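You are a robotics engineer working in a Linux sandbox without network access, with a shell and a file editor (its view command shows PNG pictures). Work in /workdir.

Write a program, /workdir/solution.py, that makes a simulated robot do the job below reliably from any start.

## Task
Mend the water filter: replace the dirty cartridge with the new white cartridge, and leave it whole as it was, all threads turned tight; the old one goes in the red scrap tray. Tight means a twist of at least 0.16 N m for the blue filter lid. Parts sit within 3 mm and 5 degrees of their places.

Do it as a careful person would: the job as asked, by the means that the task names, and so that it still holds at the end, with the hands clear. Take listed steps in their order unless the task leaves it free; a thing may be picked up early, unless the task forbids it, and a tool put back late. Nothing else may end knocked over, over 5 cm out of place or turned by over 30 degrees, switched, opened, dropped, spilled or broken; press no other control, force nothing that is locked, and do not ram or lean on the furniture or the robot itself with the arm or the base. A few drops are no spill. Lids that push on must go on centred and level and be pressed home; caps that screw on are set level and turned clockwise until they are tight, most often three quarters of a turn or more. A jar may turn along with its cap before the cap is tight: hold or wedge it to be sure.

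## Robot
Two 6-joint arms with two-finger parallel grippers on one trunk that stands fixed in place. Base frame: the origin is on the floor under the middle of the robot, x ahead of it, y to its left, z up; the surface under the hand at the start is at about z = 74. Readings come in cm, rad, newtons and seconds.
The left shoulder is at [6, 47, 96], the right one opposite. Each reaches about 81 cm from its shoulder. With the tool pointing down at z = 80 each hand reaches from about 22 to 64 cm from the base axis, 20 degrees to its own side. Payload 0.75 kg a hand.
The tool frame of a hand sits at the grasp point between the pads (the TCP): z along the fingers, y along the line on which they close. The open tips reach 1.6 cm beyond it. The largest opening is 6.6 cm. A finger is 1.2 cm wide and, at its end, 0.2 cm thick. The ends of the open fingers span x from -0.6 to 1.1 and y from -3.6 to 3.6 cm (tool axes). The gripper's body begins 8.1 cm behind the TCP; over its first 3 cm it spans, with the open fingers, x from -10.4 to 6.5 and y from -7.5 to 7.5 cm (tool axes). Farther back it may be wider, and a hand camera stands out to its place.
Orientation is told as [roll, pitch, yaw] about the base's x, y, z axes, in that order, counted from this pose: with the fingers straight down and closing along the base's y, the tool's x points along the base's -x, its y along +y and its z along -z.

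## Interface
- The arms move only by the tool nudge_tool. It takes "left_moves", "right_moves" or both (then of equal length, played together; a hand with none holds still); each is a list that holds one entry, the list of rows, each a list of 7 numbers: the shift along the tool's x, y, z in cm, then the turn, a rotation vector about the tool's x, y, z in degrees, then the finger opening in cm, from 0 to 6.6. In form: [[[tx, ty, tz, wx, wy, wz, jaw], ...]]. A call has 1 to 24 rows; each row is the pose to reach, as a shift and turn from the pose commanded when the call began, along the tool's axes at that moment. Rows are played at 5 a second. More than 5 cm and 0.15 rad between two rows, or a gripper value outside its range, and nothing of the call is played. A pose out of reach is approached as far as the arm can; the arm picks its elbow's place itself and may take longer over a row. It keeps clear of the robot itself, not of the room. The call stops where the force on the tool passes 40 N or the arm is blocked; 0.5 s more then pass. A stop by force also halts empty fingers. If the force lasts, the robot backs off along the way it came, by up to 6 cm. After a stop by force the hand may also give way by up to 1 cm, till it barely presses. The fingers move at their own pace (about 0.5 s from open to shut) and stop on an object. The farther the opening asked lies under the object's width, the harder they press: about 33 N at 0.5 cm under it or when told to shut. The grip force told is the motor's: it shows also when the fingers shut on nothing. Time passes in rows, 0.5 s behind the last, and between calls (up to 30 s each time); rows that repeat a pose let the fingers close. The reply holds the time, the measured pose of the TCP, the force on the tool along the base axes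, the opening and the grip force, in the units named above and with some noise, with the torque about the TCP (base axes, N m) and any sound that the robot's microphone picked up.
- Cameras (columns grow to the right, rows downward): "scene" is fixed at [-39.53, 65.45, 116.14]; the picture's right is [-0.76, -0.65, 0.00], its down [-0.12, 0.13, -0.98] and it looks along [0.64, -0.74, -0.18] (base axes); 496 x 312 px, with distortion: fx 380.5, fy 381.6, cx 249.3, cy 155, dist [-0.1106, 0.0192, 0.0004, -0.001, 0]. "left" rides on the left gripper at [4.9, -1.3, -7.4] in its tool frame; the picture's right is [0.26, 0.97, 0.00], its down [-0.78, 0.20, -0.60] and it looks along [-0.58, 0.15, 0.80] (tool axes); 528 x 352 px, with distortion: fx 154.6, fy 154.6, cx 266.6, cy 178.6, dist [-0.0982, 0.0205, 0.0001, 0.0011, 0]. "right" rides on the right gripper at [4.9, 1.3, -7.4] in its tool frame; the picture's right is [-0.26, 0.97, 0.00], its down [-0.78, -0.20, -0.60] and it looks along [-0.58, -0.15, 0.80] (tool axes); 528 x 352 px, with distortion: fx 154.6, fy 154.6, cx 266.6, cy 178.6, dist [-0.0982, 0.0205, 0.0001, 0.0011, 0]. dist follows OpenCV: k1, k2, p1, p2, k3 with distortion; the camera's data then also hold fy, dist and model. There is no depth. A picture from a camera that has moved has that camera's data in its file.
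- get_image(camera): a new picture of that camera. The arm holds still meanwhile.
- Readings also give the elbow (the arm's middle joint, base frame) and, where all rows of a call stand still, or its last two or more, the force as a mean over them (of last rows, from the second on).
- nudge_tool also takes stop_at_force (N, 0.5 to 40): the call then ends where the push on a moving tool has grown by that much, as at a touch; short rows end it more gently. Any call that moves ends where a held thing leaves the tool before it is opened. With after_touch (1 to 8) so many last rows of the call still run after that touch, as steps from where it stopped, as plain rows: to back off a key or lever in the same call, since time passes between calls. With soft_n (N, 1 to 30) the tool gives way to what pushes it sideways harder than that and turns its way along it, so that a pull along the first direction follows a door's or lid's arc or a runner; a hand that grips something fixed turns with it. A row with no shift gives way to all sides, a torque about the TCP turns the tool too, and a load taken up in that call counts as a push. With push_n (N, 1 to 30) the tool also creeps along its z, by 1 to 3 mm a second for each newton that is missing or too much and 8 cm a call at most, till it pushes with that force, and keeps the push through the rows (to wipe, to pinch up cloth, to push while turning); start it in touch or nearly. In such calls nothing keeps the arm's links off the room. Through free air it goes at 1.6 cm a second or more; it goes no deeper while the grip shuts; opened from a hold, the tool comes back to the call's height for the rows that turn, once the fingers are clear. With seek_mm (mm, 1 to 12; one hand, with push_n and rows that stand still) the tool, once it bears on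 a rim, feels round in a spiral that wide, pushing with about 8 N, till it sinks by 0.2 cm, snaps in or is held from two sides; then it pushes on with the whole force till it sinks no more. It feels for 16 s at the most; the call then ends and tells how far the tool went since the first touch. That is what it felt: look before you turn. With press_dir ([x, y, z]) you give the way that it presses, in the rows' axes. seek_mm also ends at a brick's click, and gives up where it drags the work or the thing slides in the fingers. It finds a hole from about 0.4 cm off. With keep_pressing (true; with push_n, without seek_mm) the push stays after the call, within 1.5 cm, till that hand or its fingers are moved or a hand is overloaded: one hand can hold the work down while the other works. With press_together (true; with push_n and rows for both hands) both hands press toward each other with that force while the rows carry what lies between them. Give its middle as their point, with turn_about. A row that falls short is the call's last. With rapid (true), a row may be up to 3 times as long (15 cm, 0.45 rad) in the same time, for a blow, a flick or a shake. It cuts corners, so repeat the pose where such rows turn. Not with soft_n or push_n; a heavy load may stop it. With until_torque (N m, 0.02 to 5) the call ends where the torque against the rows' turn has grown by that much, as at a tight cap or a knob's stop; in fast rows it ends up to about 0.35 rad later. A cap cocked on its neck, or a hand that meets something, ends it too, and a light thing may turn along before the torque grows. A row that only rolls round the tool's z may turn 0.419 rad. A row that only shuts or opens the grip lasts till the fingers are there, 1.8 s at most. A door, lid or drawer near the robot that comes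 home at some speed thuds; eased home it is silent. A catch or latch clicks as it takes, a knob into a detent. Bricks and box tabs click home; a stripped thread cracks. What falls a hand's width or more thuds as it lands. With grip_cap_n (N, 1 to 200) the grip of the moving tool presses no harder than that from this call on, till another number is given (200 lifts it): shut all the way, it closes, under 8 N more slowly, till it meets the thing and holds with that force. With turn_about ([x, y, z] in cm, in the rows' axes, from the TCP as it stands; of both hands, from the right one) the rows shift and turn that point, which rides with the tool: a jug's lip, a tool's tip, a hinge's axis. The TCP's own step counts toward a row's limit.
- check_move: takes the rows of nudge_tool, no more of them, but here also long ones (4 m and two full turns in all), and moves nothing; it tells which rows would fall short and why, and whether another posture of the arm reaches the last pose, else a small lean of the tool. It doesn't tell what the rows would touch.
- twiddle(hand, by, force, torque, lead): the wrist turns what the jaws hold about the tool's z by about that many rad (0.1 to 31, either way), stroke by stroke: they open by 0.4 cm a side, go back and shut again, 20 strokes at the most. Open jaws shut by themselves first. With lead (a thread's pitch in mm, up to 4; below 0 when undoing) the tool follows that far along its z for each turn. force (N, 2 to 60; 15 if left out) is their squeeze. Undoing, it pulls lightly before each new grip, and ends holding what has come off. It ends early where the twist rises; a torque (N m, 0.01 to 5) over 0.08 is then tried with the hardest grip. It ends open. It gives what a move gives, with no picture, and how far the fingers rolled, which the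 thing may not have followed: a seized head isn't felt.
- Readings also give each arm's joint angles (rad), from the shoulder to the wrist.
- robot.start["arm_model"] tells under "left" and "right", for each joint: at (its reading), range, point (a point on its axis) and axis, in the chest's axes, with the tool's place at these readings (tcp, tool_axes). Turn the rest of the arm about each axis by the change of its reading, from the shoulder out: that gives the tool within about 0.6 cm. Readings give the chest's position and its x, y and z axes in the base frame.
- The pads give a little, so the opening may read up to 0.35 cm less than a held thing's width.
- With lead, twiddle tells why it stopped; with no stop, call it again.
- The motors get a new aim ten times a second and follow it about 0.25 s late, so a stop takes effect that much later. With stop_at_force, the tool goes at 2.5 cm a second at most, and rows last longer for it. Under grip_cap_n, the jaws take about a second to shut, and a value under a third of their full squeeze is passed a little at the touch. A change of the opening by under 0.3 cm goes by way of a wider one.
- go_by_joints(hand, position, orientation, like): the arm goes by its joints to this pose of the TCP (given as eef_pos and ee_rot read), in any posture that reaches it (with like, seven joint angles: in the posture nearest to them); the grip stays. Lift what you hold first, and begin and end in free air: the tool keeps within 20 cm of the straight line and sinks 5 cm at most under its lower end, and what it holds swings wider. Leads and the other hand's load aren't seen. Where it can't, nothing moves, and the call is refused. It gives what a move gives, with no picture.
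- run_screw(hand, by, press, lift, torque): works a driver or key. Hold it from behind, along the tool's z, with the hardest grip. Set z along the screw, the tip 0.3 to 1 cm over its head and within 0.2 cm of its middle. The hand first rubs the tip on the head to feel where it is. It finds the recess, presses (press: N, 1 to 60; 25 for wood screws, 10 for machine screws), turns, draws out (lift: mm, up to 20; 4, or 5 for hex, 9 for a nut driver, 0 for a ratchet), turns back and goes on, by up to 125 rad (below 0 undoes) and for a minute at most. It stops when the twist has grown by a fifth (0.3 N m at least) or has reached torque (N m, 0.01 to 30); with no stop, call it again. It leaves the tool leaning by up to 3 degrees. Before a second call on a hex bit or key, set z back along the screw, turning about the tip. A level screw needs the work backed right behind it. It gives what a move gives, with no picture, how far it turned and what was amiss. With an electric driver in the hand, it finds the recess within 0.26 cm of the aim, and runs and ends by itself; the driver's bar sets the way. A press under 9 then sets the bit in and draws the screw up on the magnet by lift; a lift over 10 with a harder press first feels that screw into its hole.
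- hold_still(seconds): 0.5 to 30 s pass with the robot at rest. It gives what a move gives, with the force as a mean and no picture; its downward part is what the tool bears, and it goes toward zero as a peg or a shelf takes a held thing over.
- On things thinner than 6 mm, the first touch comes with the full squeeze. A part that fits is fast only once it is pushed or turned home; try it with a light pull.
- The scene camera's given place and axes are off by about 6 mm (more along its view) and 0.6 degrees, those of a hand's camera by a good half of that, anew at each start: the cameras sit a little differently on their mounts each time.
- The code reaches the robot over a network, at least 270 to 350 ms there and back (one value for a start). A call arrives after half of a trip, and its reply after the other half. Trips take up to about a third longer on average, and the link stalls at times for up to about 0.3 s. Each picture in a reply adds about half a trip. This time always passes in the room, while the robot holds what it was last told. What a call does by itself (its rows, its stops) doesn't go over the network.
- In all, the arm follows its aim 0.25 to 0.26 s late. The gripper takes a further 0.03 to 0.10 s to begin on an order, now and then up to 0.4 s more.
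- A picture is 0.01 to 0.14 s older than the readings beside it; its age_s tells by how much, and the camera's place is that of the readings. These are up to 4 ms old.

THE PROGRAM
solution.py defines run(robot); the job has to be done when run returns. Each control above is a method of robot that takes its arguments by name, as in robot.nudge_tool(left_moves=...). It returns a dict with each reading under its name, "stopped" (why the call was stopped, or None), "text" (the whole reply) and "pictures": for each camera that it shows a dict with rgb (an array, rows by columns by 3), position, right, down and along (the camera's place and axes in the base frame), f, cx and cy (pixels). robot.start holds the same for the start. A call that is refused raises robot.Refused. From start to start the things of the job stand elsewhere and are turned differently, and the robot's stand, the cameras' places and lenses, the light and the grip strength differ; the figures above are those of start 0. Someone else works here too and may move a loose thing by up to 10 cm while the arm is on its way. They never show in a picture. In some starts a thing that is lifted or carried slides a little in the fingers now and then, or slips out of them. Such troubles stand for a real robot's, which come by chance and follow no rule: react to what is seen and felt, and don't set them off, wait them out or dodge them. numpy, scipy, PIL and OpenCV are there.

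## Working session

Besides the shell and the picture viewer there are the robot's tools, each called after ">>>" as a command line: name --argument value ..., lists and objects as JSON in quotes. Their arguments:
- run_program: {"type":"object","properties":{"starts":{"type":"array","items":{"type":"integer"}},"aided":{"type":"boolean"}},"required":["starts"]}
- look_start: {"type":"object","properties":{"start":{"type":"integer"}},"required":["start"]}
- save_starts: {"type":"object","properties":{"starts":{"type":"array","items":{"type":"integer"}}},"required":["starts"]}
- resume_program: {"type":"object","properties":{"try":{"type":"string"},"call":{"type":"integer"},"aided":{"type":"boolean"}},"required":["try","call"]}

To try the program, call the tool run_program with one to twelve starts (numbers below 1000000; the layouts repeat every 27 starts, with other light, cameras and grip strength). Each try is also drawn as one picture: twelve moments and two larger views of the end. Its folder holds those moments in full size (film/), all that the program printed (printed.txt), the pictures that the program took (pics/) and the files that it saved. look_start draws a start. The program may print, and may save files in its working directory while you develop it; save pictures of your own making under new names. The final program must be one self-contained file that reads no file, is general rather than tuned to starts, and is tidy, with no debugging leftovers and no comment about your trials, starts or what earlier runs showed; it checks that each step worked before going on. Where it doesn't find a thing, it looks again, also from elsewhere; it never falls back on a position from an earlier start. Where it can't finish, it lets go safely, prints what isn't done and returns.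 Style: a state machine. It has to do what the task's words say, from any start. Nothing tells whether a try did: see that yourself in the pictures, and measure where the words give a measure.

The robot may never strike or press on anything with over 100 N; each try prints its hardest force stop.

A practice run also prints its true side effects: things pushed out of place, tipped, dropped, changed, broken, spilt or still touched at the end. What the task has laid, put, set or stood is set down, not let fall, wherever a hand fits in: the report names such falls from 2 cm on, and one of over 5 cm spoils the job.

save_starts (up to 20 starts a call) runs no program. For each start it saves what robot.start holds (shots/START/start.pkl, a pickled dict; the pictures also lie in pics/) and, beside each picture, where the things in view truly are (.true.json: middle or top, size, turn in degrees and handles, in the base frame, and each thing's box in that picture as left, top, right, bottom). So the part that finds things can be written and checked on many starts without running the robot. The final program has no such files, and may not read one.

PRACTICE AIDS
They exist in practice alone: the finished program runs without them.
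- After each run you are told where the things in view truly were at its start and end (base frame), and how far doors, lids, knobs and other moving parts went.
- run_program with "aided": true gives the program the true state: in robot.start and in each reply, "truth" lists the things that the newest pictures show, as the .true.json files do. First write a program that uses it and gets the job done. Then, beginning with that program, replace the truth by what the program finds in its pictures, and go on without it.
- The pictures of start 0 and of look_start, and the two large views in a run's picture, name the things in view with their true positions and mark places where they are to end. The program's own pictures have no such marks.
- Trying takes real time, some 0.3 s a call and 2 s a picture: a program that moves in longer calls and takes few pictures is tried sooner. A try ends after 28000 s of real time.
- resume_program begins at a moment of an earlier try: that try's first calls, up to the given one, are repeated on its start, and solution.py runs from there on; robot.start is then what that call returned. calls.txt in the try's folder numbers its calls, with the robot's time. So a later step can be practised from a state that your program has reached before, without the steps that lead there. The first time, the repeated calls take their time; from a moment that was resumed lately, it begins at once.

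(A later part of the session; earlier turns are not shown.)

```bash
cd /workdir && sed -n 520,1000p solution.py
```

```text
    way = np.r_[0, np.cumsum(np.clip(steps, 1e-6, 400))]
    where = np.interp(np.arange(0, way[-1], spacing), way, np.arange(len(way)))
    edge = np.minimum(where.astype(int), len(steps) - 1)
    mix = np.zeros((len(where), len(points)))
    mix[np.arange(len(edge)), corners[edge]] += 1 - (where - edge)
    mix[np.arange(len(edge)), corners[edge + 1]] += where - edge
    uv = view.project(mix @ points)
    along = view.project(mix @ points + 1e-3 * (points[corners[edge + 1]] - points[corners[edge]])) - uv
    normals = along[:, ::-1] * [1, -1] / (np.linalg.norm(along, axis=1, keepdims=True) + 1e-12)
    return mix, uv, normals


def cover(view, bodies, margin=0):
    """The pixels that convex bodies take up."""
    mask = np.zeros(view.rgb.shape[:2], np.uint8)
    for body in bodies:
        cv2.fillPoly(mask, [np.rint(np.clip(outline(view, body, 4.0)[1], -2000, 2000)).astype(np.int32)], 1)
    return cv2.dilate(mask, np.ones((2 * margin + 1,) * 2)).astype(np.float32)


def free_pixels(view, wanted=None):
    """The pixels that the fingers leave free, and their load too unless that is the wanted thing."""
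    tool = view.tool()
    blade = np.vstack([box(0.65, 0.15, 1.7, 1.7) + [0, 0.15, 0], box(1.0, 0, -6.5, -6.5) + [0, 0.2, 0],
                       box(1.6, 0, -7.0, -3.5) + [0, 3.6, 0]])
    knuckle = box(2.1, 1.5, -7.0, -4.0) + [0, 2.5, 0]
    bodies = [tool((part + [0, view.opening / 2, 0]) * [1, side, 1]) for part in (blade, knuckle) for side in (-1, 1)]
    if view.load not in (None, wanted):
        bodies += [(tool @ view.hold.inverse())(part.points) for part in view.load.parts]
    return 1 - cover(view, bodies, 2)


Part = namedtuple("Part", "points contrast hidden_by", defaults=[()])
Part.__doc__ = """A convex part of a thing: its corners, how the colours inside and outside tell its edge (None if it
only hides other parts), and the parts that may hide its outline."""
CONTRAST = 7


def find_edges(view, contrast, free, uv, normals, reach):
    """How far along each normal the strongest edge lies, and how strong it is."""
    offsets = np.arange(-reach - 1.5, reach + 1.6, 0.5)
    line = uv[:, None] + normals[:, None] * offsets[:, None]
    values, usable = sample(view.smooth, line), sample(free, line) > 0.99
    fall = contrast(values[:, :-4], values[:, 4:]) * (usable[:, :-4] & usable[:, 4:])
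    best = 1 + fall[:, 1:-1].argmax(1)
    before, peak, after = (fall[np.arange(len(uv)), best + k] for k in (-1, 0, 1))
    shift = offsets[2 + best] + 0.25 * (after - before) / np.maximum(2 * peak - before - after, 1e-6)
    return shift, peak * (peak >= np.maximum(before, after)) * (np.minimum(before, after) > 0)


class Edges:
    """The edges that some views show near the outline of a thing at a pose."""

    def __init__(self, thing, views, pose, reach):
        self.found, self.visible, self.strength = [], 0, 0
        for view, clear in views:
            for points, contrast, hidden_by in thing.parts:
                if contrast is None or ((pose(points) - view.p) @ view.rot)[:, 2].min() < 1:
                    continue
                free = clear * (1 - cover(view, [pose(thing.parts[k].points) for k in hidden_by], 1))
                mix, uv, normals = outline(view, pose(points))
                shift, strength = find_edges(view, contrast, free, uv, normals, reach)
                good = strength > CONTRAST
                self.visible += (sample(cv2.erode(free, np.ones((3, 3))), uv[None]) > 0.99).sum()
                self.strength += np.minimum(strength[good], 5 * CONTRAST).sum()
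                self.found.append((view, mix[good] @ points, (uv + normals * shift[:, None])[good], normals[good]))
        self.visible = max(self.visible, 25)
        self.strength /= self.visible

    def misses(self, pose):
        """By how many pixels the outline at a pose misses each edge."""
        return np.concatenate([[]] + [((view.project(pose(points)) - uv) * normals).sum(1)
                                      for view, points, uv, normals in self.found])


def fit_pose(thing, views, guess, spread, reaches, frame=None):
    """Fit a thing's pose to its edges; gives the pose and the share of the outline that lies on an edge.

    spread is the likely size of the guess's error: three shifts and three turns, in `frame`.
    """
    views = [(view, free_pixels(view, thing)) for view in views]
    frame = frame or Pose(guess.p)
    local, spread, numbers = frame.inverse() @ guess, np.array(spread), np.zeros(6)

    def pose(x):
        return frame @ Pose(x[:3] * spread[:3], turn(x[3:] * spread[3:])) @ local

    def misfit(x, edges, scale):
        misses = edges.misses(pose(x))
        return np.r_[np.sign(misses) * scale * np.sqrt(np.log1p((misses / scale) ** 2)), x]

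    for reach in reaches:
        edges = Edges(thing, views, pose(numbers), reach)
        numbers = least_squares(misfit, numbers, args=(edges, max(0.6, reach / 4)), max_nfev=15).x
    return pose(numbers), (abs(edges.misses(pose(numbers))) < 1).sum() / edges.visible


# ---------------------------------------------------------------- things

def ramp(value, low, high):
    return np.clip((value - low) / (high - low), 0, 1)


def blue(r, g, b):
    return ramp(b / r, 1.1, 1.4)


def navy(r, g, b):
    return ramp(r - b, 30, 12) * ramp(r, 120, 90)


def yellow(r, g, b):
    return ramp(b / g, 0.58, 0.42) * ramp(g / r, 0.58, 0.68)


def red(r, g, b):
    return ramp(r / g, 1.7, 2.1) * ramp(b / g, 0.6, 0.75)


def pale(r, g, b):
    return ramp(b / r, 0.66, 0.78) * ramp(r, 70, 100) * ramp(b / r, 1.3, 1.15)


def brown(r, g, b):
    return ramp(r / b, 1.35, 1.6) * ramp(r / g, 2.2, 1.9)


def dark_brown(r, g, b):
    return brown(r, g, b) * ramp(r / cv2.dilate(r * brown(r, g, b) + 1, np.ones((61, 61))), 0.85, 0.75)


def hole(r, g, b):
    return ramp(r / cv2.morphologyEx(r, cv2.MORPH_CLOSE, np.ones((31, 31))), 0.65, 0.45)


def other_than(tint):
    return lambda r, g, b: 1 - tint(r, g, b)


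def more(*weights):
    """The contrast of an edge inside which this blend of red, green and blue is stronger."""
    return lambda inside, outside: (inside - outside) @ np.float32(weights)


def any_edge(inside, outside):
    return abs(inside - outside).max(2)


def navy_edge(inside, outside):
    return any_edge(inside, outside) * navy(*cv2.split(inside))


SEATED, CAPPED, SHUT, LOOSE = TABLE + 3.6, TABLE + 15.8, TABLE + 11.9, TABLE + 12.8  # cartridge, cap, lid, lid
IN_HOLDER, ON_STEM, IN_TRAY = TABLE + 2.3, TABLE + 0.9, TABLE + 0.4
NOT_WOOD, NOT_RED, BRIGHT, DIM = more(-0.6, 0, 1), more(-1, 0, 0.4), more(0, 0.3, 0.7), more(-0.7, -0.3, 0)
ON_TABLE = (1, 1, 1e-3, 1e-4, 1e-4, 0.1)  # the spread of a standing thing's pose
Mark = namedtuple("Mark", "tint height inner outer")
Mark.__doc__ = "A level ring about a standing thing's axis that shows one tint."
Grip = namedtuple("Grip", "hold width")
Grip.__doc__ = "A way to take a thing: the tool's pose in its frame and the opening that holds it."


def grip(height, depth, lean, width):
    """The grip in which a thing's axis crosses the pads at this height, `depth` beyond the TCP."""
    rot = tool_axes(0, lean)
    return Grip(Pose(UP * height - depth * rot[:, 2], rot), width)


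class Thing:
    """A part of the job. Its frame lies in the middle of the face that it stands on."""

    PER_CM = 3
    name, parts, marks, grips = "", [], [], []
    radius = height = 0.0  # of the cylinder that the hand has to keep clear of
    bases = []             # low boxes to keep clear of too: half their sides, and their height
    may_slide = 0.0        # how far it may slide in the fingers before it is gripped anew
    period = None          # the turn after which it looks the same; None if it is round
    levels = [TABLE]       # the heights at which it may stand
    fallen = None          # the same thing lying on its side

    def __init__(self):
        self.pose = None

    def top(self):
        return self.pose.p[2] + self.height

    def level(self):
        return min(self.levels, key=lambda z: abs(z - self.pose.p[2]))

    def grip_yaws(self):
        """The yaws of its frame at which its grips fit; None if they fit all round."""
        return None

    def blocks(self, points):
        """How far points lie beside its body and each of its bases, with the height of that block's top."""
        local = upright(self.pose.p, self.pose.yaw).inverse()(points)[..., :2]
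        yield np.maximum(np.linalg.norm(local, axis=-1) - self.radius, 0), self.top()
        for *half, height in self.bases:
            yield np.linalg.norm(np.maximum(abs(local) - half, 0), axis=-1), self.pose.p[2] + height

    def gap(self, points):
        """How far points lie from it, seen from above."""
        return np.min([beside for beside, _ in self.blocks(points)], 0)

    def spots(self, views, z, near=None, within=14, avoid=None):
        """The likeliest places at which the thing may stand on height z, with how well its tints show there."""
        low, high = ((15, -60), (80, 35)) if near is None else (near[:2] - within - 12, near[:2] + within + 12)
        floor = plane(*(np.arange(a, b, 1 / self.PER_CM) for a, b in zip(low, high)), z)
        score = np.ones(floor.shape[:2])
        if near is not None:
            score *= np.linalg.norm(floor - at(near, z), axis=2) < within
        if avoid is not None:
            score *= avoid.gap(floor) > 0
        frees = [free_pixels(view) for view in views]
        for tint, height, inner, outer in self.marks:
            grid, votes = floor + UP * height, 0
            for view, free in zip(views, frees):
                ray = view.p - grid
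                weight = ramp(ray[..., 2:] / np.linalg.norm(ray, axis=2, keepdims=True) ** 3, 0, 1 / 25 ** 2)
                tinted = tint(*cv2.split(view.smooth + 4)) * free
                votes += weight * sample(np.dstack([tinted, free]), view.project(grid))
            steps = np.arange(-int(outer * self.PER_CM), int(outer * self.PER_CM) + 1) / self.PER_CM
            radii = np.hypot(*np.meshgrid(steps, steps))
            ring = (radii >= inner) & (radii <= outer)
            shown, seen = cv2.split(cv2.filter2D(votes, -1, ring / ring.sum()))
            score *= (np.maximum(shown, 0) / (seen + 0.05)) ** (1 / len(self.marks))
        peaks = np.argwhere((score >= cv2.dilate(score, np.ones((9, 9)))) & (score > 0.5))
        return sorted(((score[i, j], floor[i, j]) for i, j in peaks), key=lambda spot: -spot[0])[:4]

    def best_turn(self, views, p, reach):
        """The upright pose at p whose outline meets the strongest edges."""
        if not self.period:
            return upright(p)
        views = [(view, free_pixels(view)) for view in views]
        poses = [upright(p, yaw) for yaw in np.arange(0, self.period, 6 * DEG)]
        return max(poses, key=lambda pose: Edges(self, views, pose, reach).strength)

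    def find(self, views, levels, near=None, within=14, avoid=None):
        """Look for the thing standing on one of these levels; tells how well it shows, 0 if it is not there."""
        best, found = 0.35, False
        spots = [spot for z in levels for spot in self.spots(views, z, near, within, avoid)]
        for score, p in sorted(spots, key=lambda spot: -spot[0]):
            nearest = sorted(views, key=lambda view: -view.detail(p + UP * self.height / 2))[:4]
            last = at(self.pose.p, p[2]) if self.pose and apart(self.pose.p, p) < self.radius else p
            for start, first in (last, (5, 4, 3)), (p, (9, 5, 3)), (p, (5, 4, 3)):
                if score * 0.75 < best:
                    break
                pose = upright(start)
                for reaches in first, (3, 2):
                    pose = self.best_turn(nearest, pose.p, reaches[1])
                    pose, share = fit_pose(self, nearest, pose, ON_TABLE, reaches)
                if score * share > best:
                    best, found, self.pose = score * share, True, pose
        return best * found

    def measure(self, views, guess):
        """Fit the place, height and tilt of the thing near where it should be; tells whether it is there."""
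        pose, share = max((fit_pose(self, views, guess, (0.5, 0.5, 0.5, 0.01, 0.01, 0.05), reaches)
                           for reaches in ((4, 2, 2), (8, 4, 2, 2))), key=lambda fit: fit[1])
        there = share > 0.5 and bool(self.spots(views, pose.p[2], pose(UP * self.marks[0].height), 1.5))
        if there:
            self.pose = pose
        return there


class Fallen(Thing):
    """A thing that lies on its side. `lie` is its pose in a frame on the table under its middle."""

    def __init__(self, thing, lie, parts, marks, grips, period=2 * np.pi):
        super().__init__()
        self.name, self.lie, self.marks, self.period = "fallen " + thing.name, lie, marks, period
        self.parts = [part._replace(points=lie(part.points)) for part in parts]
        self.grips = [Grip(lie @ hold, width) for hold, width in grips if (lie @ hold).tilt > 125 * DEG]
        self.radius, _, self.height = np.vstack([abs(part.points) for part in self.parts]).max(0)

    def grip_yaws(self):
        return self.pose.yaw + np.arange(0, 2 * np.pi, self.period)


class Housing(Thing):
    """The clear tube on its blue base and metal plate."""

    PLATE = plane(np.linspace(-8.0, 8.0, 9), np.linspace(-6.5, 6.5, 9), 0.0)
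    name, radius, height, period = "housing", 3.3, 13.0, np.pi
    bases = [(8.0, 6.5, 0.4), (7.0, 1.0, 3.2)]
    by_lid = [grip(15.8, 0.4, lean, 5.7) for lean in (0.45, 0.7, 0.9)]
    by_neck = [grip(11.9, 0.6, lean, 5.1) for lean in (0.45, 0.7, 0.9)]
    parts = [Part(box(8.03, 6.53, 0.4, 0.4), NOT_WOOD, (1, 2)),
             Part(rings((3.32, 0.4), (3.32, 4.1), (3.0, 4.4)), NOT_RED, (2, 3)),
             Part(rings((2.6, 4.4), (2.9, 19.5)), None),
             Part(box(7.0, 1.0, 1.0, 3.2), None)]
    marks = [Mark(pale, 0.4, 4.2, 6.3), Mark(other_than(pale), 2.0, 0, 3), Mark(other_than(brown), 2.0, 2.4, 4.2),
             Mark(other_than(pale), 0, 10.4, 11.5)]


class Lid(Thing):
    """The blue screw lid, turned by the bar on its top and carried by its body."""

    name, radius, height, period = "lid", 2.9, 7.6, np.pi
    by_bar = grip(7.7, 0, 0, 1.1)
    grips, may_slide = [grip(2.4, 0.6, lean, 5.7) for lean in (0.25, 0.45, 0.65)], 1.0
    parts = [Part(rings((2.9, 0.2), (2.9, 5.35), (2.6, 5.65)), NOT_RED, (1,)),
             Part(np.vstack([box(2.22, 0.53, 5.65, 7.5), box(2.07, 0.38, 7.65, 7.65)]), navy_edge)]
    marks = [Mark(blue, 5.6, 0, 2.5), Mark(other_than(blue), 5.6, 3.3, 4.2)]
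    levels = [LOOSE, SHUT, TABLE]

    def __init__(self):
        super().__init__()
        self.fallen = Fallen(self, Pose([-3.0, 0, 2.9]) @ tipped(np.pi / 2), self.parts,
                             [Mark(blue, 3.5, 0, 2.5), Mark(other_than(blue), 3.5, 5.0, 6.0)],
                             [grip(3.0, 0.4, lean, 5.7) for lean in (0.7, 0.9, 1.1, 1.3)])


class Cap(Thing):
    """The yellow disc that centres the cartridge under the lid, taken by its knob. A stem hangs below it."""

    name, radius, height = "centring cap", 2.2, 1.5
    grips, may_slide = [grip(1.05 + 0.5 * min(lean, 0.5), 1.15, lean, 1.25) for lean in (0.12, 0.3, 0.5, 0.7)], 0.35
    parts = [Part(rings((2.15, 0), (2.15, 0.43)), more(0.3, 0.7, -1.5), (1,)),
             Part(rings((0.65, 0.43), (0.65, 1.5)), any_edge)]
    marks = [Mark(yellow, 0.4, 0.7, 1.9), Mark(other_than(yellow), 0.4, 2.5, 3.2)]
    levels = [CAPPED, IN_HOLDER, ON_STEM]

    def __init__(self):
        super().__init__()
        self.fallen = Fallen(self, Pose([0, 0, 1.02]) @ tipped(0.49), self.parts,
                             [mark._replace(height=1.5) for mark in self.marks],
                             [option._replace(hold=upright(0 * UP, spin * DEG) @ option.hold)
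                              for spin in (0, 40, -40, 80, -80, 130, -130) for option in self.grips])


class Cartridge(Thing):
    """A cartridge, taken near its upper end."""

    radius, height = 2.0, 12.2
    grips, may_slide = [grip(11.35, 0.5, lean, 3.8) for lean in (0.48, 0.65)], 0.7
    levels = [SEATED, TABLE]

    def __init__(self, name, tint, contrast, side_tint, side_contrast):
        super().__init__()
        self.name = name
        self.parts = [Part(rings((1.95, 12.2)), contrast), Part(rings((0.83, 12.2)), DIM),
                      Part(rings((1.97, 0), (1.97, 12.0)), any_edge, (0,))]
        self.marks = [Mark(hole, 12.2, 0, 0.7), Mark(tint, 12.2, 1.1, 1.75), Mark(other_than(hole), 12.2, 1.1, 1.75)]
        self.fallen = Fallen(self, Pose([-6.1, 0, 1.95]) @ tipped(np.pi / 2),
                             [Part(rings((1.95, 0), (1.95, 12.2)), side_contrast)],
                             [Mark(side_tint, 2.5, 0, 1.6), Mark(side_tint, 2.5, 0, 6.0),
                              Mark(other_than(side_tint), 2.5, 3.5, 8.0)],
                             [grip(10.4, 0.6, lean, 3.8) for lean in (0.95, 1.15, 1.35, 1.55)], np.pi)


class Holder(Thing):
    name, radius, height, bases, period = "cap holder", 2.8, 2.3, [(2.8, 2.8, 1.0)], np.pi / 2
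    parts = [Part(box(2.8, 2.8, 1.0, 1.0), more(-0.3, 0, 1))]
    marks = [Mark(pale, 1.0, 1.3, 2.7), Mark(other_than(pale), 1.0, 4.0, 5.0)]


class Tray(Thing):
    name, radius, height, bases, period = "scrap tray", 6.0, 3.0, [(6.0, 9.0, 3.0)], np.pi
    parts = [Part(np.vstack([box(5.9, 8.9, 3.0, 3.0), box(5.5, 8.5, 0, 0)]), more(0.1, -1, 0.75))]
    marks = [Mark(red, 1.5, 0, 5.5), Mark(red, 1.5, 0, 9.5), Mark(other_than(red), 1.5, 10.0, 12.0)]


# ---------------------------------------------------------------- handling

HOVER = 3.8
HAND = np.vstack([plane(np.linspace(-10.4, 6.5, 9), np.linspace(-7.5, 7.5, 9), -8.1).reshape(-1, 3),
                  plane(np.linspace(-2, 2, 3), np.linspace(-7, 7, 9), -3.5).reshape(-1, 3),
                  box(1, 3.6, 1.6, 1.6), box(1, 5.3, -1, -1)])
SWIVELS = np.array([0, 20, -20, 40, -40, 60, -60, 90, -90]) * DEG


class Bench:
    """The arms, the things on the table and the ways of looking at and handling them."""

    def __init__(self, robot):
        self.arms = self.right, self.left = Arm(robot, "right"), Arm(robot, "left")
        self.table = Table(self.arms)
        self.housing, self.lid, self.cap, self.holder, self.tray = Housing(), Lid(), Cap(), Holder(), Tray()
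        self.old = Cartridge("old cartridge", brown, any_edge, dark_brown, DIM)
        self.new = Cartridge("new cartridge", pale, BRIGHT, pale, NOT_WOOD)
        self.things = [self.housing, self.lid, self.cap, self.holder, self.tray, self.old, self.new]
        self.last = None  # the thing that a hand went for last
        self.room = None  # how far each cell of the table lies from its edge and from things that are not the job's

    def standing(self):
        """The things whose place is known and that no hand holds."""
        return [thing for thing in self.things if thing.pose and thing not in (self.right.load, self.left.load)]

    def chart_room(self):
        known = self.table.bare() | np.any([thing.gap(Table.GRID) < 2.5 for thing in self.standing()], 0)
        known = cv2.morphologyEx(np.pad(np.uint8(known), 30), cv2.MORPH_CLOSE, np.ones((41, 41)))
        self.room = cv2.distanceTransform(known, cv2.DIST_L2, 5)[30:-30, 30:-30] / Table.PER_CM

    def clearance(self, tool, p):
        """The room between a hand that works at p and the things around."""
        points = tool(HAND)
        gaps = [np.hypot(beside, np.maximum(points[:, 2] - top, 0)).min()
                for thing in self.standing() if apart(thing.pose.p, p) > 2 for beside, top in thing.blocks(points)]
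        return min(gaps + [3.0])

    def stance(self, arm, p, hold, yaws=None, least=0.5):
        """The upright pose at p in which the arm has most room for a thing so held; None if there is none."""
        poses = [upright(p, yaw) for yaw in (arm.heading(p) + SWIVELS - hold.yaw if yaws is None else yaws)]
        rooms = [(self.clearance(pose @ hold, p), pose) for pose in poses]
        for room, pose in sorted(rooms, key=lambda option: -option[0]):
            if room > least and arm.reaches(pose @ hold) and arm.reaches((pose @ hold).raised(HOVER)):
                return pose
        return None

    def free_spot(self, arm, easy):
        """A near place on the table for the load, best within `easy` cm of the right shoulder."""
        thing, grid = arm.load, Table.GRID
        gap = np.min([other.gap(grid) for other in self.standing()], 0) - thing.radius
        far, way = (np.linalg.norm(grid[..., :2] - p[:2], axis=2) for p in (self.right.shoulder, thing.pose.p))
        cost = way + 5 * np.maximum([4 - gap, 8 - self.room, far - easy], 0).sum(0)
        free = (gap > 1.5) & (self.room > thing.radius + 2) & (np.roll(self.room, -4 * Table.PER_CM, 0) > 8)
        grid, cost, free = grid[::4, ::4], cost[::4, ::4], free[::4, ::4]
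        for place in grid[free][cost[free].argsort()]:
            if self.stance(arm, place, arm.hold, least=1.8):
                return place
        raise Trouble(f"there is no free place for the {thing.name}")

    def travel(self, arm, goal):
        """Go up, across and down to a pose, over whatever stands near the way."""
        now = arm.pose()
        hang = arm.hold.p[2] + 2.5 if arm.load else 4.0
        heights = [now.p[2], goal.p[2], TABLE + hang]
        for thing in self.standing():
            for beside, top in thing.blocks(np.linspace(now.p, goal.p, 20)):
                if beside.min() < 14:
                    heights.append(top + (hang if beside.min() < 7.5 else -2))
        if apart(now.p, goal.p) > 0.6:
            arm.rise(max(heights), step=3.0)
            if max(heights) > goal.p[2] + 0.6:
                arm.move(goal.level(max(heights)))
        arm.move(goal)

    def rest(self, arm):
        p = np.array([34.0, 38.0 * np.sign(arm.shoulder[1]), 104.0])
        if norm(arm.pose().p - p) > 5:
            self.travel(arm, Pose(p, tool_axes(arm.heading(p))))

    def back_off(self):
        """Let go of what is not being carried, and raise the hands."""
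        for arm in self.arms:
            if arm.load is self.housing or (arm.load is self.lid and arm.width < 2):
                self.release(arm)
            if not arm.load:
                arm.grip(np.clip(arm.opening + 2.0, 3.0, OPEN))
            arm.rise(min(arm.pose().p[2] + 12, 101.0) if arm.load else 101.0)

    def view_of(self, arm, p, side, height):
        """Take a picture in which p shows beyond the fingertips, shifted to one side by this slope."""
        rot = turn(UP * (arm.heading(p) - arm.hold.yaw)) @ arm.hold.rot if arm.load else tool_axes(arm.heading(p), 0.3)
        ray, camera = rot @ [0, side, 1], rot @ arm.mount.p
        place = p + ray * (height + camera[2] - p[2]) / ray[2] - camera
        place[0] = np.clip(place[0], p[0] - 4 if arm.load else min(p[0], 24), p[0])
        self.travel(arm, Pose(place, rot))
        return arm.look()

    def locate(self, arm, thing, views=None, z=None):
        """Find a thing near its last place: from here or in the given views, else from other places too."""
        views, near = views or [arm.look()], thing.pose.p
        avoid = self.housing if thing is self.holder else None
        for side in (0.35, -0.35, 0.0, None):
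            if thing.find(views, [z or thing.level()], near, avoid=avoid):
                return
            if side is not None:
                views = views[-1:] + [self.view_of(arm, near, side, 101.0)]
        raise Trouble(f"the {thing.name} is not to be seen")

    def locate_site(self, arm, thing, height):
        """Find what a load is to go onto, looking past the load."""
        p = thing.pose.p
        view = self.view_of(arm, p, 0.4 if arm.heading(arm.pose().p) < arm.heading(p) else -0.4, height)
        if arm.load:
            self.check_hold(arm, view)
        self.locate(arm, thing, [view])
        self.move_along(thing, p)
        return thing.pose.p
```

```bash
cd /workdir && sed -n 1000,1470p solution.py
```

```text
        return thing.pose.p

    def move_along(self, thing, before):
        """Note that whatever sits on a thing has moved with it from its place before."""
        for other in self.standing():
            if other is not thing and apart(other.pose.p, before) < 1.5:
                other.pose = Pose(at(thing.pose.p, other.pose.p[2]), other.pose.rot)

    def plan_grasp(self, arm, thing, then=()):
        """The thing's pose and a grip that takes it and could also put it at the places `then`, or None."""
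        for option in thing.grips:
            pose = self.stance(arm, thing.pose.p, option.hold, thing.grip_yaws())
            if pose and all(self.stance(arm, place, option.hold) for place in then):
                return pose, option
        return None

    def take(self, arm, thing, then=()):
        """Grip a standing thing, looking again until it is where the hand expects it."""
        self.rest(self.left if arm is self.right else self.right)
        arm.jaw = OPEN
        for _ in range(4):
            plan, before = self.plan_grasp(arm, thing, then), thing.pose
            if plan is None:
                raise Trouble(f"the {arm.side} hand cannot get at the {thing.name}")
            pose, option = plan
            tool = pose @ option.hold
            tops = [other.top() for other in self.standing() if apart(other.pose.p, pose.p) < 1.5]
            self.travel(arm, tool.level(max(tool.p[2] + HOVER, max(tops) + 3.0)))
            self.locate(arm, thing)
            if thing is self.housing:
                self.move_along(thing, before.p)
            turned = thing.grip_yaws() is not None and abs(wrap(thing.pose.yaw - before.yaw, thing.period)) > 0.1
            if norm(thing.pose.p - before.p) < 1.2 and not turned:
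                return self.seize(arm, thing, upright(thing.pose.p, pose.yaw), option)
        raise Trouble(f"the {thing.name} does not stay in its place")

    def seize(self, arm, thing, pose, option):
        """Come down on a thing at a pose, shut the fingers and check that they hold it."""
        tool = pose @ option.hold
        arm.jaw = OPEN if option.width > 2 else 2.9
        if option is not self.lid.by_bar:
            arm.settle(tool.level(arm.pose().p[2] - 1), within=0.15, height=0.8)
            if arm.lower(tool.raised(0.6), step=2.0) > 0.6:
                raise Trouble(f"the fingers are held up on their way to the {thing.name}")
        arm.settle(tool, within=0.16 if option is self.lid.by_bar else 0.1, height=0.12 if thing is self.cap else 0.25)
        hold = upright(pose.p, thing.pose.yaw).inverse() @ arm.pose()
        arm.grip(0)
        if abs(arm.opening - option.width) > 0.4:
            raise Trouble(f"the fingers missed the {thing.name}")
        arm.load, arm.hold, arm.width = thing, hold, arm.opening

    def lift(self, arm, z):
        """Raise the load straight up until its foot is seen at height z."""
        arm.rise(z + arm.hold.p[2], step=0.7)
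        self.check_hold(arm, arm.look())
        arm.rise(z + arm.hold.p[2], step=0.7)

    def pick_up(self, arm, thing, then=()):
        """Take a thing and lift it a little. If it slides in the fingers, set it down and take it anew."""
        self.last = thing
        for final in False, False, True:
            if arm.load is not thing:
                self.take(arm, thing, then)
                limit = arm.hold.p[2] + thing.may_slide
                self.lift(arm, thing.pose.p[2] + 2.5)
                if arm.hold.p[2] > limit and not final:
                    self.put(arm, thing.pose.p, 1.5, [thing.pose.yaw])

    def check_hold(self, arm, view):
        """See how the load sits in the fingers: it may have slid down and swung."""
        thing, tool = arm.load, view.tool()
        before = tool @ arm.hold.inverse()

        def fit(guess, swing):
            pivot = upright(UP * (guess.inverse()(tool.p)[2] - 0.8), arm.hold.yaw)
            frame = guess @ pivot @ tipped(swing)
            spread = 0.2, 0.1, 0.4, 0.003, 0.06 if swing else 0.003, 0.05
            return fit_pose(thing, [view], frame @ pivot.inverse(), spread, (6, 4, 3, 2), frame)

        def better(first, second):
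            return second if second[1] > first[1] + 0.04 else first

        pose, share = fit(before, 0)
        for slide in 0.6, 1.2, 1.8, 2.4, -0.6:
            if share < 0.75:
                pose, share = better((pose, share), fit(before.raised(-slide), 0))
        if share < 0.5 or norm(pose.p - before.p) > 0.8:
            pose, share = reduce(better, [fit(pose, swing) for swing in (0.08, -0.08, 0.22, -0.22)], (pose, share))
        if share < 0.35:
            raise Trouble(f"the {thing.name} does not sit right in the hand")
        arm.hold = view.hold = pose.inverse() @ tool

    def line_up(self, arm, p, entry, yaws=None, within=0.1):
        """Bring the load's foot to `entry` cm over p and, from a high entry, down to 1.3 cm; gives its pose at p."""
        thing, pose = arm.load, self.stance(arm, p, arm.hold, yaws) or self.stance(arm, p, arm.hold)
        if pose is None:
            raise Trouble(f"the {arm.side} hand cannot bring the {thing.name} to {p.round(1)}")
        self.travel(arm, (pose @ arm.hold).raised(entry + 2.0))
        self.check_hold(arm, arm.look())
        tool = pose @ arm.hold
        arm.settle(tool.raised(entry), arm.hold.inverse().p, within, height=0.3)
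        if entry > 3 and (arm.lower(tool.raised(entry - 1.6)) > 0.5 or arm.lower(tool.raised(1.3), step=1.2) > 0.5):
            raise Trouble(f"the {thing.name} is held up on its way down")
        return pose

    def put(self, arm, p, entry, yaws=None, slack=0.45):
        """Lower the load until it rests at p and let go."""
        tool = self.line_up(arm, p, entry, yaws, within=slack / 4.5) @ arm.hold
        if entry > 3:
            arm.settle(tool.raised(1.0), arm.hold.inverse().p, height=0.3)
        gap = arm.lower(tool.raised(-0.6 - slack / 2))
        if gap < 0.12:
            raise Trouble(f"nothing bears the {arm.load.name}")
        if gap > 0.6 + 1.5 * slack:
            self.check_hold(arm, arm.look())
            if (arm.pose() @ arm.hold.inverse()).p[2] > p[2] + slack:
                raise Trouble(f"the {arm.load.name} does not go home")
        self.release(arm)

    def release(self, arm, rise=HOVER):
        """Let go of a load that rests on something, and rise clear of it."""
        thing, tool = arm.load, arm.pose()
        thing.pose = tool @ arm.hold.inverse()
        arm.let_go()
        arm.rise(max(tool.p[2] + rise, thing.top() + 2.5))
        arm.grip(OPEN)

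    def confirm(self, arm, thing, p, within=0.45):
        """Check that a thing stands upright at p. In doubt look from the side, also whether the housing has moved."""
        def in_place():
            off = thing.pose(UP * thing.height) - UP * thing.height - p
            return norm(off[:2]) < within and abs(off[2]) < 0.5

        views = [arm.look()]
        if thing.measure(views, upright(p, thing.pose.yaw)) and in_place():
            return
        views.append(self.view_of(arm, p + UP * thing.height, 0.35, p[2] + thing.height + 7))
        before = self.housing.pose.p
        if apart(before, p) < 1.5:
            self.locate(arm, self.housing, views)
            self.move_along(self.housing, before)
            p = at(self.housing.pose.p, p[2])
        self.locate(arm, thing, views, p[2])
        thing.measure(views, thing.pose)
        if not in_place():
            raise Trouble(f"the {thing.name} does not sit in its place")

    def stand_aside(self, arm, easy):
        """Stand the load on a free place of the table."""
        thing, p = arm.load, self.free_spot(arm, easy)
        self.put(arm, p, 1.0, slack=1.2)
        self.confirm(arm, thing, p, within=15)

    def fetch(self, thing, site):
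        """Pick a thing up with the right hand; the left hand first brings it nearer if it stands too far off."""
        if self.right.load is thing:
            return
        if self.left.load or not self.plan_grasp(self.right, thing, then=[site]):
            self.pick_up(self.left, thing)
            self.stand_aside(self.left, easy=65)
        self.pick_up(self.right, thing, then=[site])

    def stand_up(self, thing):
        """Take a thing that lies on its side and set it upright."""
        arm = self.right if self.plan_grasp(self.right, thing.fallen) else self.left
        self.take(arm, thing.fallen)
        arm.load, arm.hold = thing, thing.fallen.lie.inverse() @ arm.hold
        self.lift(arm, TABLE + 4.0)
        if thing is self.cap:
            self.holster_cap(arm)
        else:
            self.stand_aside(arm, easy=60)

    def holster_cap(self, arm):
        p = at(self.locate_site(arm, self.holder, 92.0), IN_HOLDER)
        self.put(arm, p, 1.5)
        self.confirm(arm, self.cap, p, within=0.7)


# ---------------------------------------------------------------- the job

STEPS = ["survey", "unscrew", "park_lid", "park_cap", "scrap_old", "insert_new", "refit_cap", "set_lid", "tighten",
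         "put_back", "withdraw"]
THREAD = 3 * 2 * np.pi  # from tight to free
SNUG, TIGHT = 0.25, 0.36  # N m: the least twist that counts, and the twist aimed for
SURVEY = {  # places of the tool, each with its yaw and lean
    "left": [(40, 14, 103, -0.7, 0.4), (44, 13, 100, -2.2, 0.0), (46, 16, 100, 0.6, 0.0), (48, 18, 100, -0.6, 0.7)],
    "right": [(40, -30, 105, 0.5, 0.3), (34, -40, 103, 0.2, 0.0), (42, -20, 100, -0.9, 0.0), (46, -16, 103, 0.7, 0.6),
              (34, -8, 104, 0.9, 0.3), (42, -13, 100, 2.3, 0.0), (38, -16, 100, 0.7, 0.0)],
}


class Job(Bench):
    """The state machine. Each state does one step, checks it and names the next state."""

    def __init__(self, robot):
        super().__init__(robot)
        self.wound = THREAD       # how far the lid is screwed on
        self.step = None          # the state to go back to after a recovery
        self.drawn = np.zeros(3)  # how far the filter has been carried from its place

    def scan(self, shift=0.0):
        """Take pictures all over the table."""
        views = []
        for arm in self.left, self.right:
            views.append(arm.look())
            for *p, yaw, lean in SURVEY[arm.side]:
                arm.move(Pose(np.add(p, shift), tool_axes(yaw, lean)))
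                views.append(arm.look())
            self.rest(arm)
        return views

    def survey(self):
        """Calibrate the arms and find the things."""
        views = self.scan(shift=2.0 if self.table.views else 0.0)
        views = views[1:] + views[:1]
        for _ in range(2):
            views = [view for view in views if not self.table.add(view)]
        self.table.adjust(3)
        views = self.table.views
        if any(sum(view.arm is arm for view in views) < len(SURVEY[arm.side]) for arm in self.arms):
            raise Trouble("too few pictures show the table")
        for thing in self.housing, self.new, self.holder, self.tray:
            if not thing.find(views, [TABLE], avoid=None if thing is self.housing else self.housing):
                raise Trouble(f"the {thing.name} is not to be seen")
        if not self.lid.find(views, [SHUT], self.housing.pose.p, 3):
            raise Trouble("the lid is not to be seen")
        self.cap.pose, self.old.pose = (upright(at(self.housing.pose.p, z)) for z in (CAPPED, SEATED))
        self.chart_room()
        return self.unscrew

    def shift_filter(self, by):
        """Slide the filter a short way, with most of its weight taken off the table."""
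        arm, housing = self.right, self.housing
        goal = housing.pose.p + by
        housing.grips = [option for option in (housing.by_lid if self.wound > 1 else housing.by_neck)
                         if arm.reaches(upright(goal + 2 * UP, arm.heading(goal)) @ option.hold)]
        self.take(arm, housing)
        start, tool = housing.pose, arm.pose()
        try:
            arm.rise(tool.p[2] + 1.2, step=0.4)
            arm.move(Pose(tool.p + by + 1.5 * UP, tool.rot), step=0.5)
        finally:
            arm.lower(arm.pose().level(tool.p[2] - 0.3))
            arm.let_go()
            arm.rise(98.0)
            way = at(arm.pose().p - tool.p, 0)
            housing.pose = Pose(start.p + way, start.rot)
            self.move_along(housing, start.p)
            self.drawn += way
        self.locate_site(arm, housing, 100.0)

    def draw_near(self, spare):
        """Bring the filter to where the right hand can turn its lid, with `spare` cm of height left over."""
        place = self.housing.pose
        high = upright(at(place.p, LOOSE + 2.0 + spare)) @ self.lid.by_bar.hold
        lack = self.right.drawn_in(high).p - high.p

        def room(way):
            others = [thing for thing in self.standing() if apart(thing.pose.p, place.p) > 2]
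            return min([thing.gap(place(Housing.PLATE) + way).min() for thing in others] + [1.0])

        if lack.any():
            ways = [turn(UP * veer) @ lack * (1 + 1.5 / norm(lack)) / np.cos(veer) for veer in SWIVELS[:5]]
            self.shift_filter(max(ways, key=room))

    def lid_is_on(self):
        return self.wound > 0 and apart(self.lid.pose.p, self.housing.pose.p) < 3

    def find_lid(self, spare):
        """Find the filter with the lid on it, and have it within reach."""
        arm = self.right
        arm.jaw = OPEN
        self.locate_site(arm, self.housing, 100.0)
        if self.wound > 1:
            self.draw_near(spare)
        p = at(self.housing.pose.p, np.interp(self.wound, (0, THREAD), (LOOSE, SHUT)))
        views = [arm.look()]
        self.travel(arm, (upright(p, arm.heading(p)) @ self.lid.by_bar.hold).raised(HOVER))
        self.locate(arm, self.lid, views + [arm.look()], p[2])

    def stroke(self, angle, per_row, **options):
        """Grip the lid's bar anew and turn it by up to `angle`, pressing the filter onto the table."""
        arm, lid, sign = self.right, self.lid, np.sign(angle)

        def pose(about):
            return upright(at(lid.pose(UP * 6.5), lid.pose.p[2]), about + wrap(lid.pose.yaw - about, np.pi))

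        held = arm.load is lid
        if held:
            self.release(arm, rise=2.0)
        wound_back = pose(arm.heading(lid.pose.p) + sign * 78 * DEG)
        if held:
            arm.move((wound_back @ lid.by_bar.hold).raised(2.2), swing=0.14)
        else:
            self.travel(arm, (wound_back @ lid.by_bar.hold).raised(HOVER))
        if not lid.measure([arm.look()], wound_back):
            raise Trouble("the lid is not where the hand expects it")
        self.seize(arm, lid, pose(wound_back.yaw), lid.by_bar)
        before = arm.q[5]
        arm.roll(sign * min(abs(angle), 165 * DEG - sign * before), per_row, push_n=8, **options)
        self.wound += arm.q[5] - before

    def unscrew(self):
        self.find_lid(spare=3.0)
        while self.wound > -0.5:
            self.stroke(-self.wound - 0.7, 15 * DEG)
        self.release(self.right)
        return self.park_lid

    def park_lid(self):
        arm, housing = self.right, self.housing
        self.wound, before = 0.0, housing.pose
        self.pick_up(arm, self.lid)
        if housing.measure([arm.look()], before.raised(2.0)) and housing.pose.p[2] > TABLE + 1:
            housing.pose, self.wound = before, np.pi
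            arm.lower(arm.pose().raised(-4))
            self.release(arm)
            return self.unscrew
        housing.pose = before
        self.lift(arm, CAPPED + 4.0)
        self.stand_aside(arm, easy=56)
        return self.park_cap

    def park_cap(self):
        self.pick_up(self.right, self.cap, then=[at(self.holder.pose.p, IN_HOLDER)])
        self.holster_cap(self.right)
        return self.scrap_old

    def scrap_old(self):
        arm, old = self.right, self.old
        self.pick_up(arm, old)
        self.lift(arm, self.housing.top() + 2.0)
        p = at(self.locate_site(arm, self.tray, 100.0), IN_TRAY)
        self.put(arm, p, 1.0, slack=1.2)
        self.confirm(arm, old, p, within=2.5)
        return self.insert_new

    def insert_new(self):
        arm, new = self.right, self.new
        self.fetch(new, at(self.housing.pose.p, SEATED))
        p = at(self.locate_site(arm, self.housing, 101.0), SEATED)
        self.put(arm, p, self.housing.top() + 0.7 - SEATED)
        self.confirm(arm, new, p)
        return self.refit_cap

    def refit_cap(self):
        arm, cap, new = self.right, self.cap, self.new
        self.pick_up(arm, cap, then=[at(new.pose.p, CAPPED)])
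        self.travel(arm, (upright(new.pose.p, arm.heading(new.pose.p) - arm.hold.yaw) @ arm.hold).level(96.0))
        self.locate(arm, new)
        p = at(new.pose.p, CAPPED)
        self.put(arm, p, 1.5)
        self.confirm(arm, cap, p)
        return self.set_lid

    def set_lid(self):
        arm, lid, housing = self.right, self.lid, self.housing
        if self.lid_is_on():
            return self.tighten
        self.wound = 0.0
        if not arm.load:
            self.locate_site(arm, housing, 100.0)
            self.draw_near(spare=0.5)
        self.fetch(lid, at(housing.pose.p, LOOSE + 2))
        p = at(self.locate_site(arm, housing, 97.0), LOOSE)
        yaw = self.line_up(arm, p, CAPPED + 1.1 - LOOSE, [arm.heading(p) - arm.hold.yaw + 0.4]).yaw
        view = arm.look()
        self.check_hold(arm, view)
        if arm.hold.p[2] > lid.grips[0].hold.p[2] + lid.may_slide:
            self.lift(arm, CAPPED + 4.0)
            self.stand_aside(arm, easy=56)
            return self.set_lid
        p = at(fit_pose(housing, [view], housing.pose, ON_TABLE, (4, 3, 2))[0].p, LOOSE)
        outward = turn(UP * arm.heading(p))[:, 0]  # the way that the soft arm yields when it bears down
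        tool = upright(p - 0.13 * outward, yaw) @ arm.hold
        arm.settle(tool.raised(0.7), arm.hold.inverse().p, within=0.07, height=0.3)
        arm.lower(tool.raised(-0.1), step=0.4)
        try:
            for angle in 0.2, 0.4, 0.6:  # turning lets the lid find the neck and starts the thread
                self.wound = angle
                arm.move(upright(p - 0.18 * outward - 0.2 * UP, yaw - angle) @ arm.hold, swing=0.05)
        finally:
            if arm.load:
                self.release(arm)
        self.confirm(arm, lid, p, within=1.5)
        return self.tighten

    def tighten(self):
        arm, lid = self.right, self.lid
        if not self.lid_is_on():
            return self.set_lid
        self.find_lid(spare=0.0)
        while self.wound < 1.5 * THREAD:
            self.stroke(np.pi, 8 * DEG, until_torque=0.22)
            for _ in range(10):
                if not (arm.stopped or 0.14 < arm.twist) or arm.twist > TIGHT or arm.q[5] > 168 * DEG:
                    break
                arm.roll((3 if arm.twist > SNUG else 5) * DEG, 2 * DEG, push_n=10)
            if arm.twist > TIGHT or (arm.twist > SNUG and arm.q[5] < 160 * DEG):
                break
        else:
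            self.release(arm)
            self.wound = 0.0
            return self.set_lid
        print(f"  the lid bears a twist of {arm.twist:.2f} N m")
        arm.roll(-2 * DEG, 2 * DEG)
        self.release(arm)
        self.confirm(arm, lid, at(lid.pose.p, SHUT), within=1.0)
        return self.put_back

    def put_back(self):
        self.last = None
        if norm(self.drawn) > 1:
            self.shift_filter(-self.drawn)
        return self.withdraw

    def withdraw(self):
        if self.right.load or self.left.load:
            self.back_off()
        for arm in self.arms:
            if arm.load:
                self.put(arm, self.free_spot(arm, easy=99), 2.0, slack=3.0)
            self.rest(arm)
        return None

    def recover(self):
        """After a step that went wrong: raise the hands, see where things are now and right what has fallen over."""
        self.back_off()
        thing = self.last
        if self.right.load or self.left.load or not thing:
            return self.step
        self.rest(self.right)
        views = self.scan()
        for site in self.housing, self.holder, self.tray:
            before = site.pose.p
            site.find(views, [TABLE], before, avoid=self.housing if site is self.holder else None)
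            self.move_along(site, before)
        for within in 30, 60:
            stands, lies = (shape.find(views, shape.levels, thing.pose.p, within) for shape in (thing, thing.fallen))
            if stands or lies:
                break
        if lies > stands:
            thing.pose = thing.fallen.pose
            if thing is self.old and self.tray.gap(thing.pose.p) == 0:
                return self.insert_new
            self.stand_up(thing)
        return self.step


def run(robot):
    job = Job(robot)
    state, visits = job.survey, Counter()
    while state:
        if state != job.recover:
            job.step = state
        visits[state, job.step] += 1
        if visits[state, job.step] > 5:
            print("Not done:", ", ".join(STEPS[STEPS.index(job.step.__name__):]))
            state = None if job.step == job.withdraw else job.withdraw
            continue
        print(state.__name__)
        try:
            state = state()
        except (Trouble, robot.Refused, ValueError, cv2.error) as trouble:
            print(f"  {trouble}")
            state = job.recover
```

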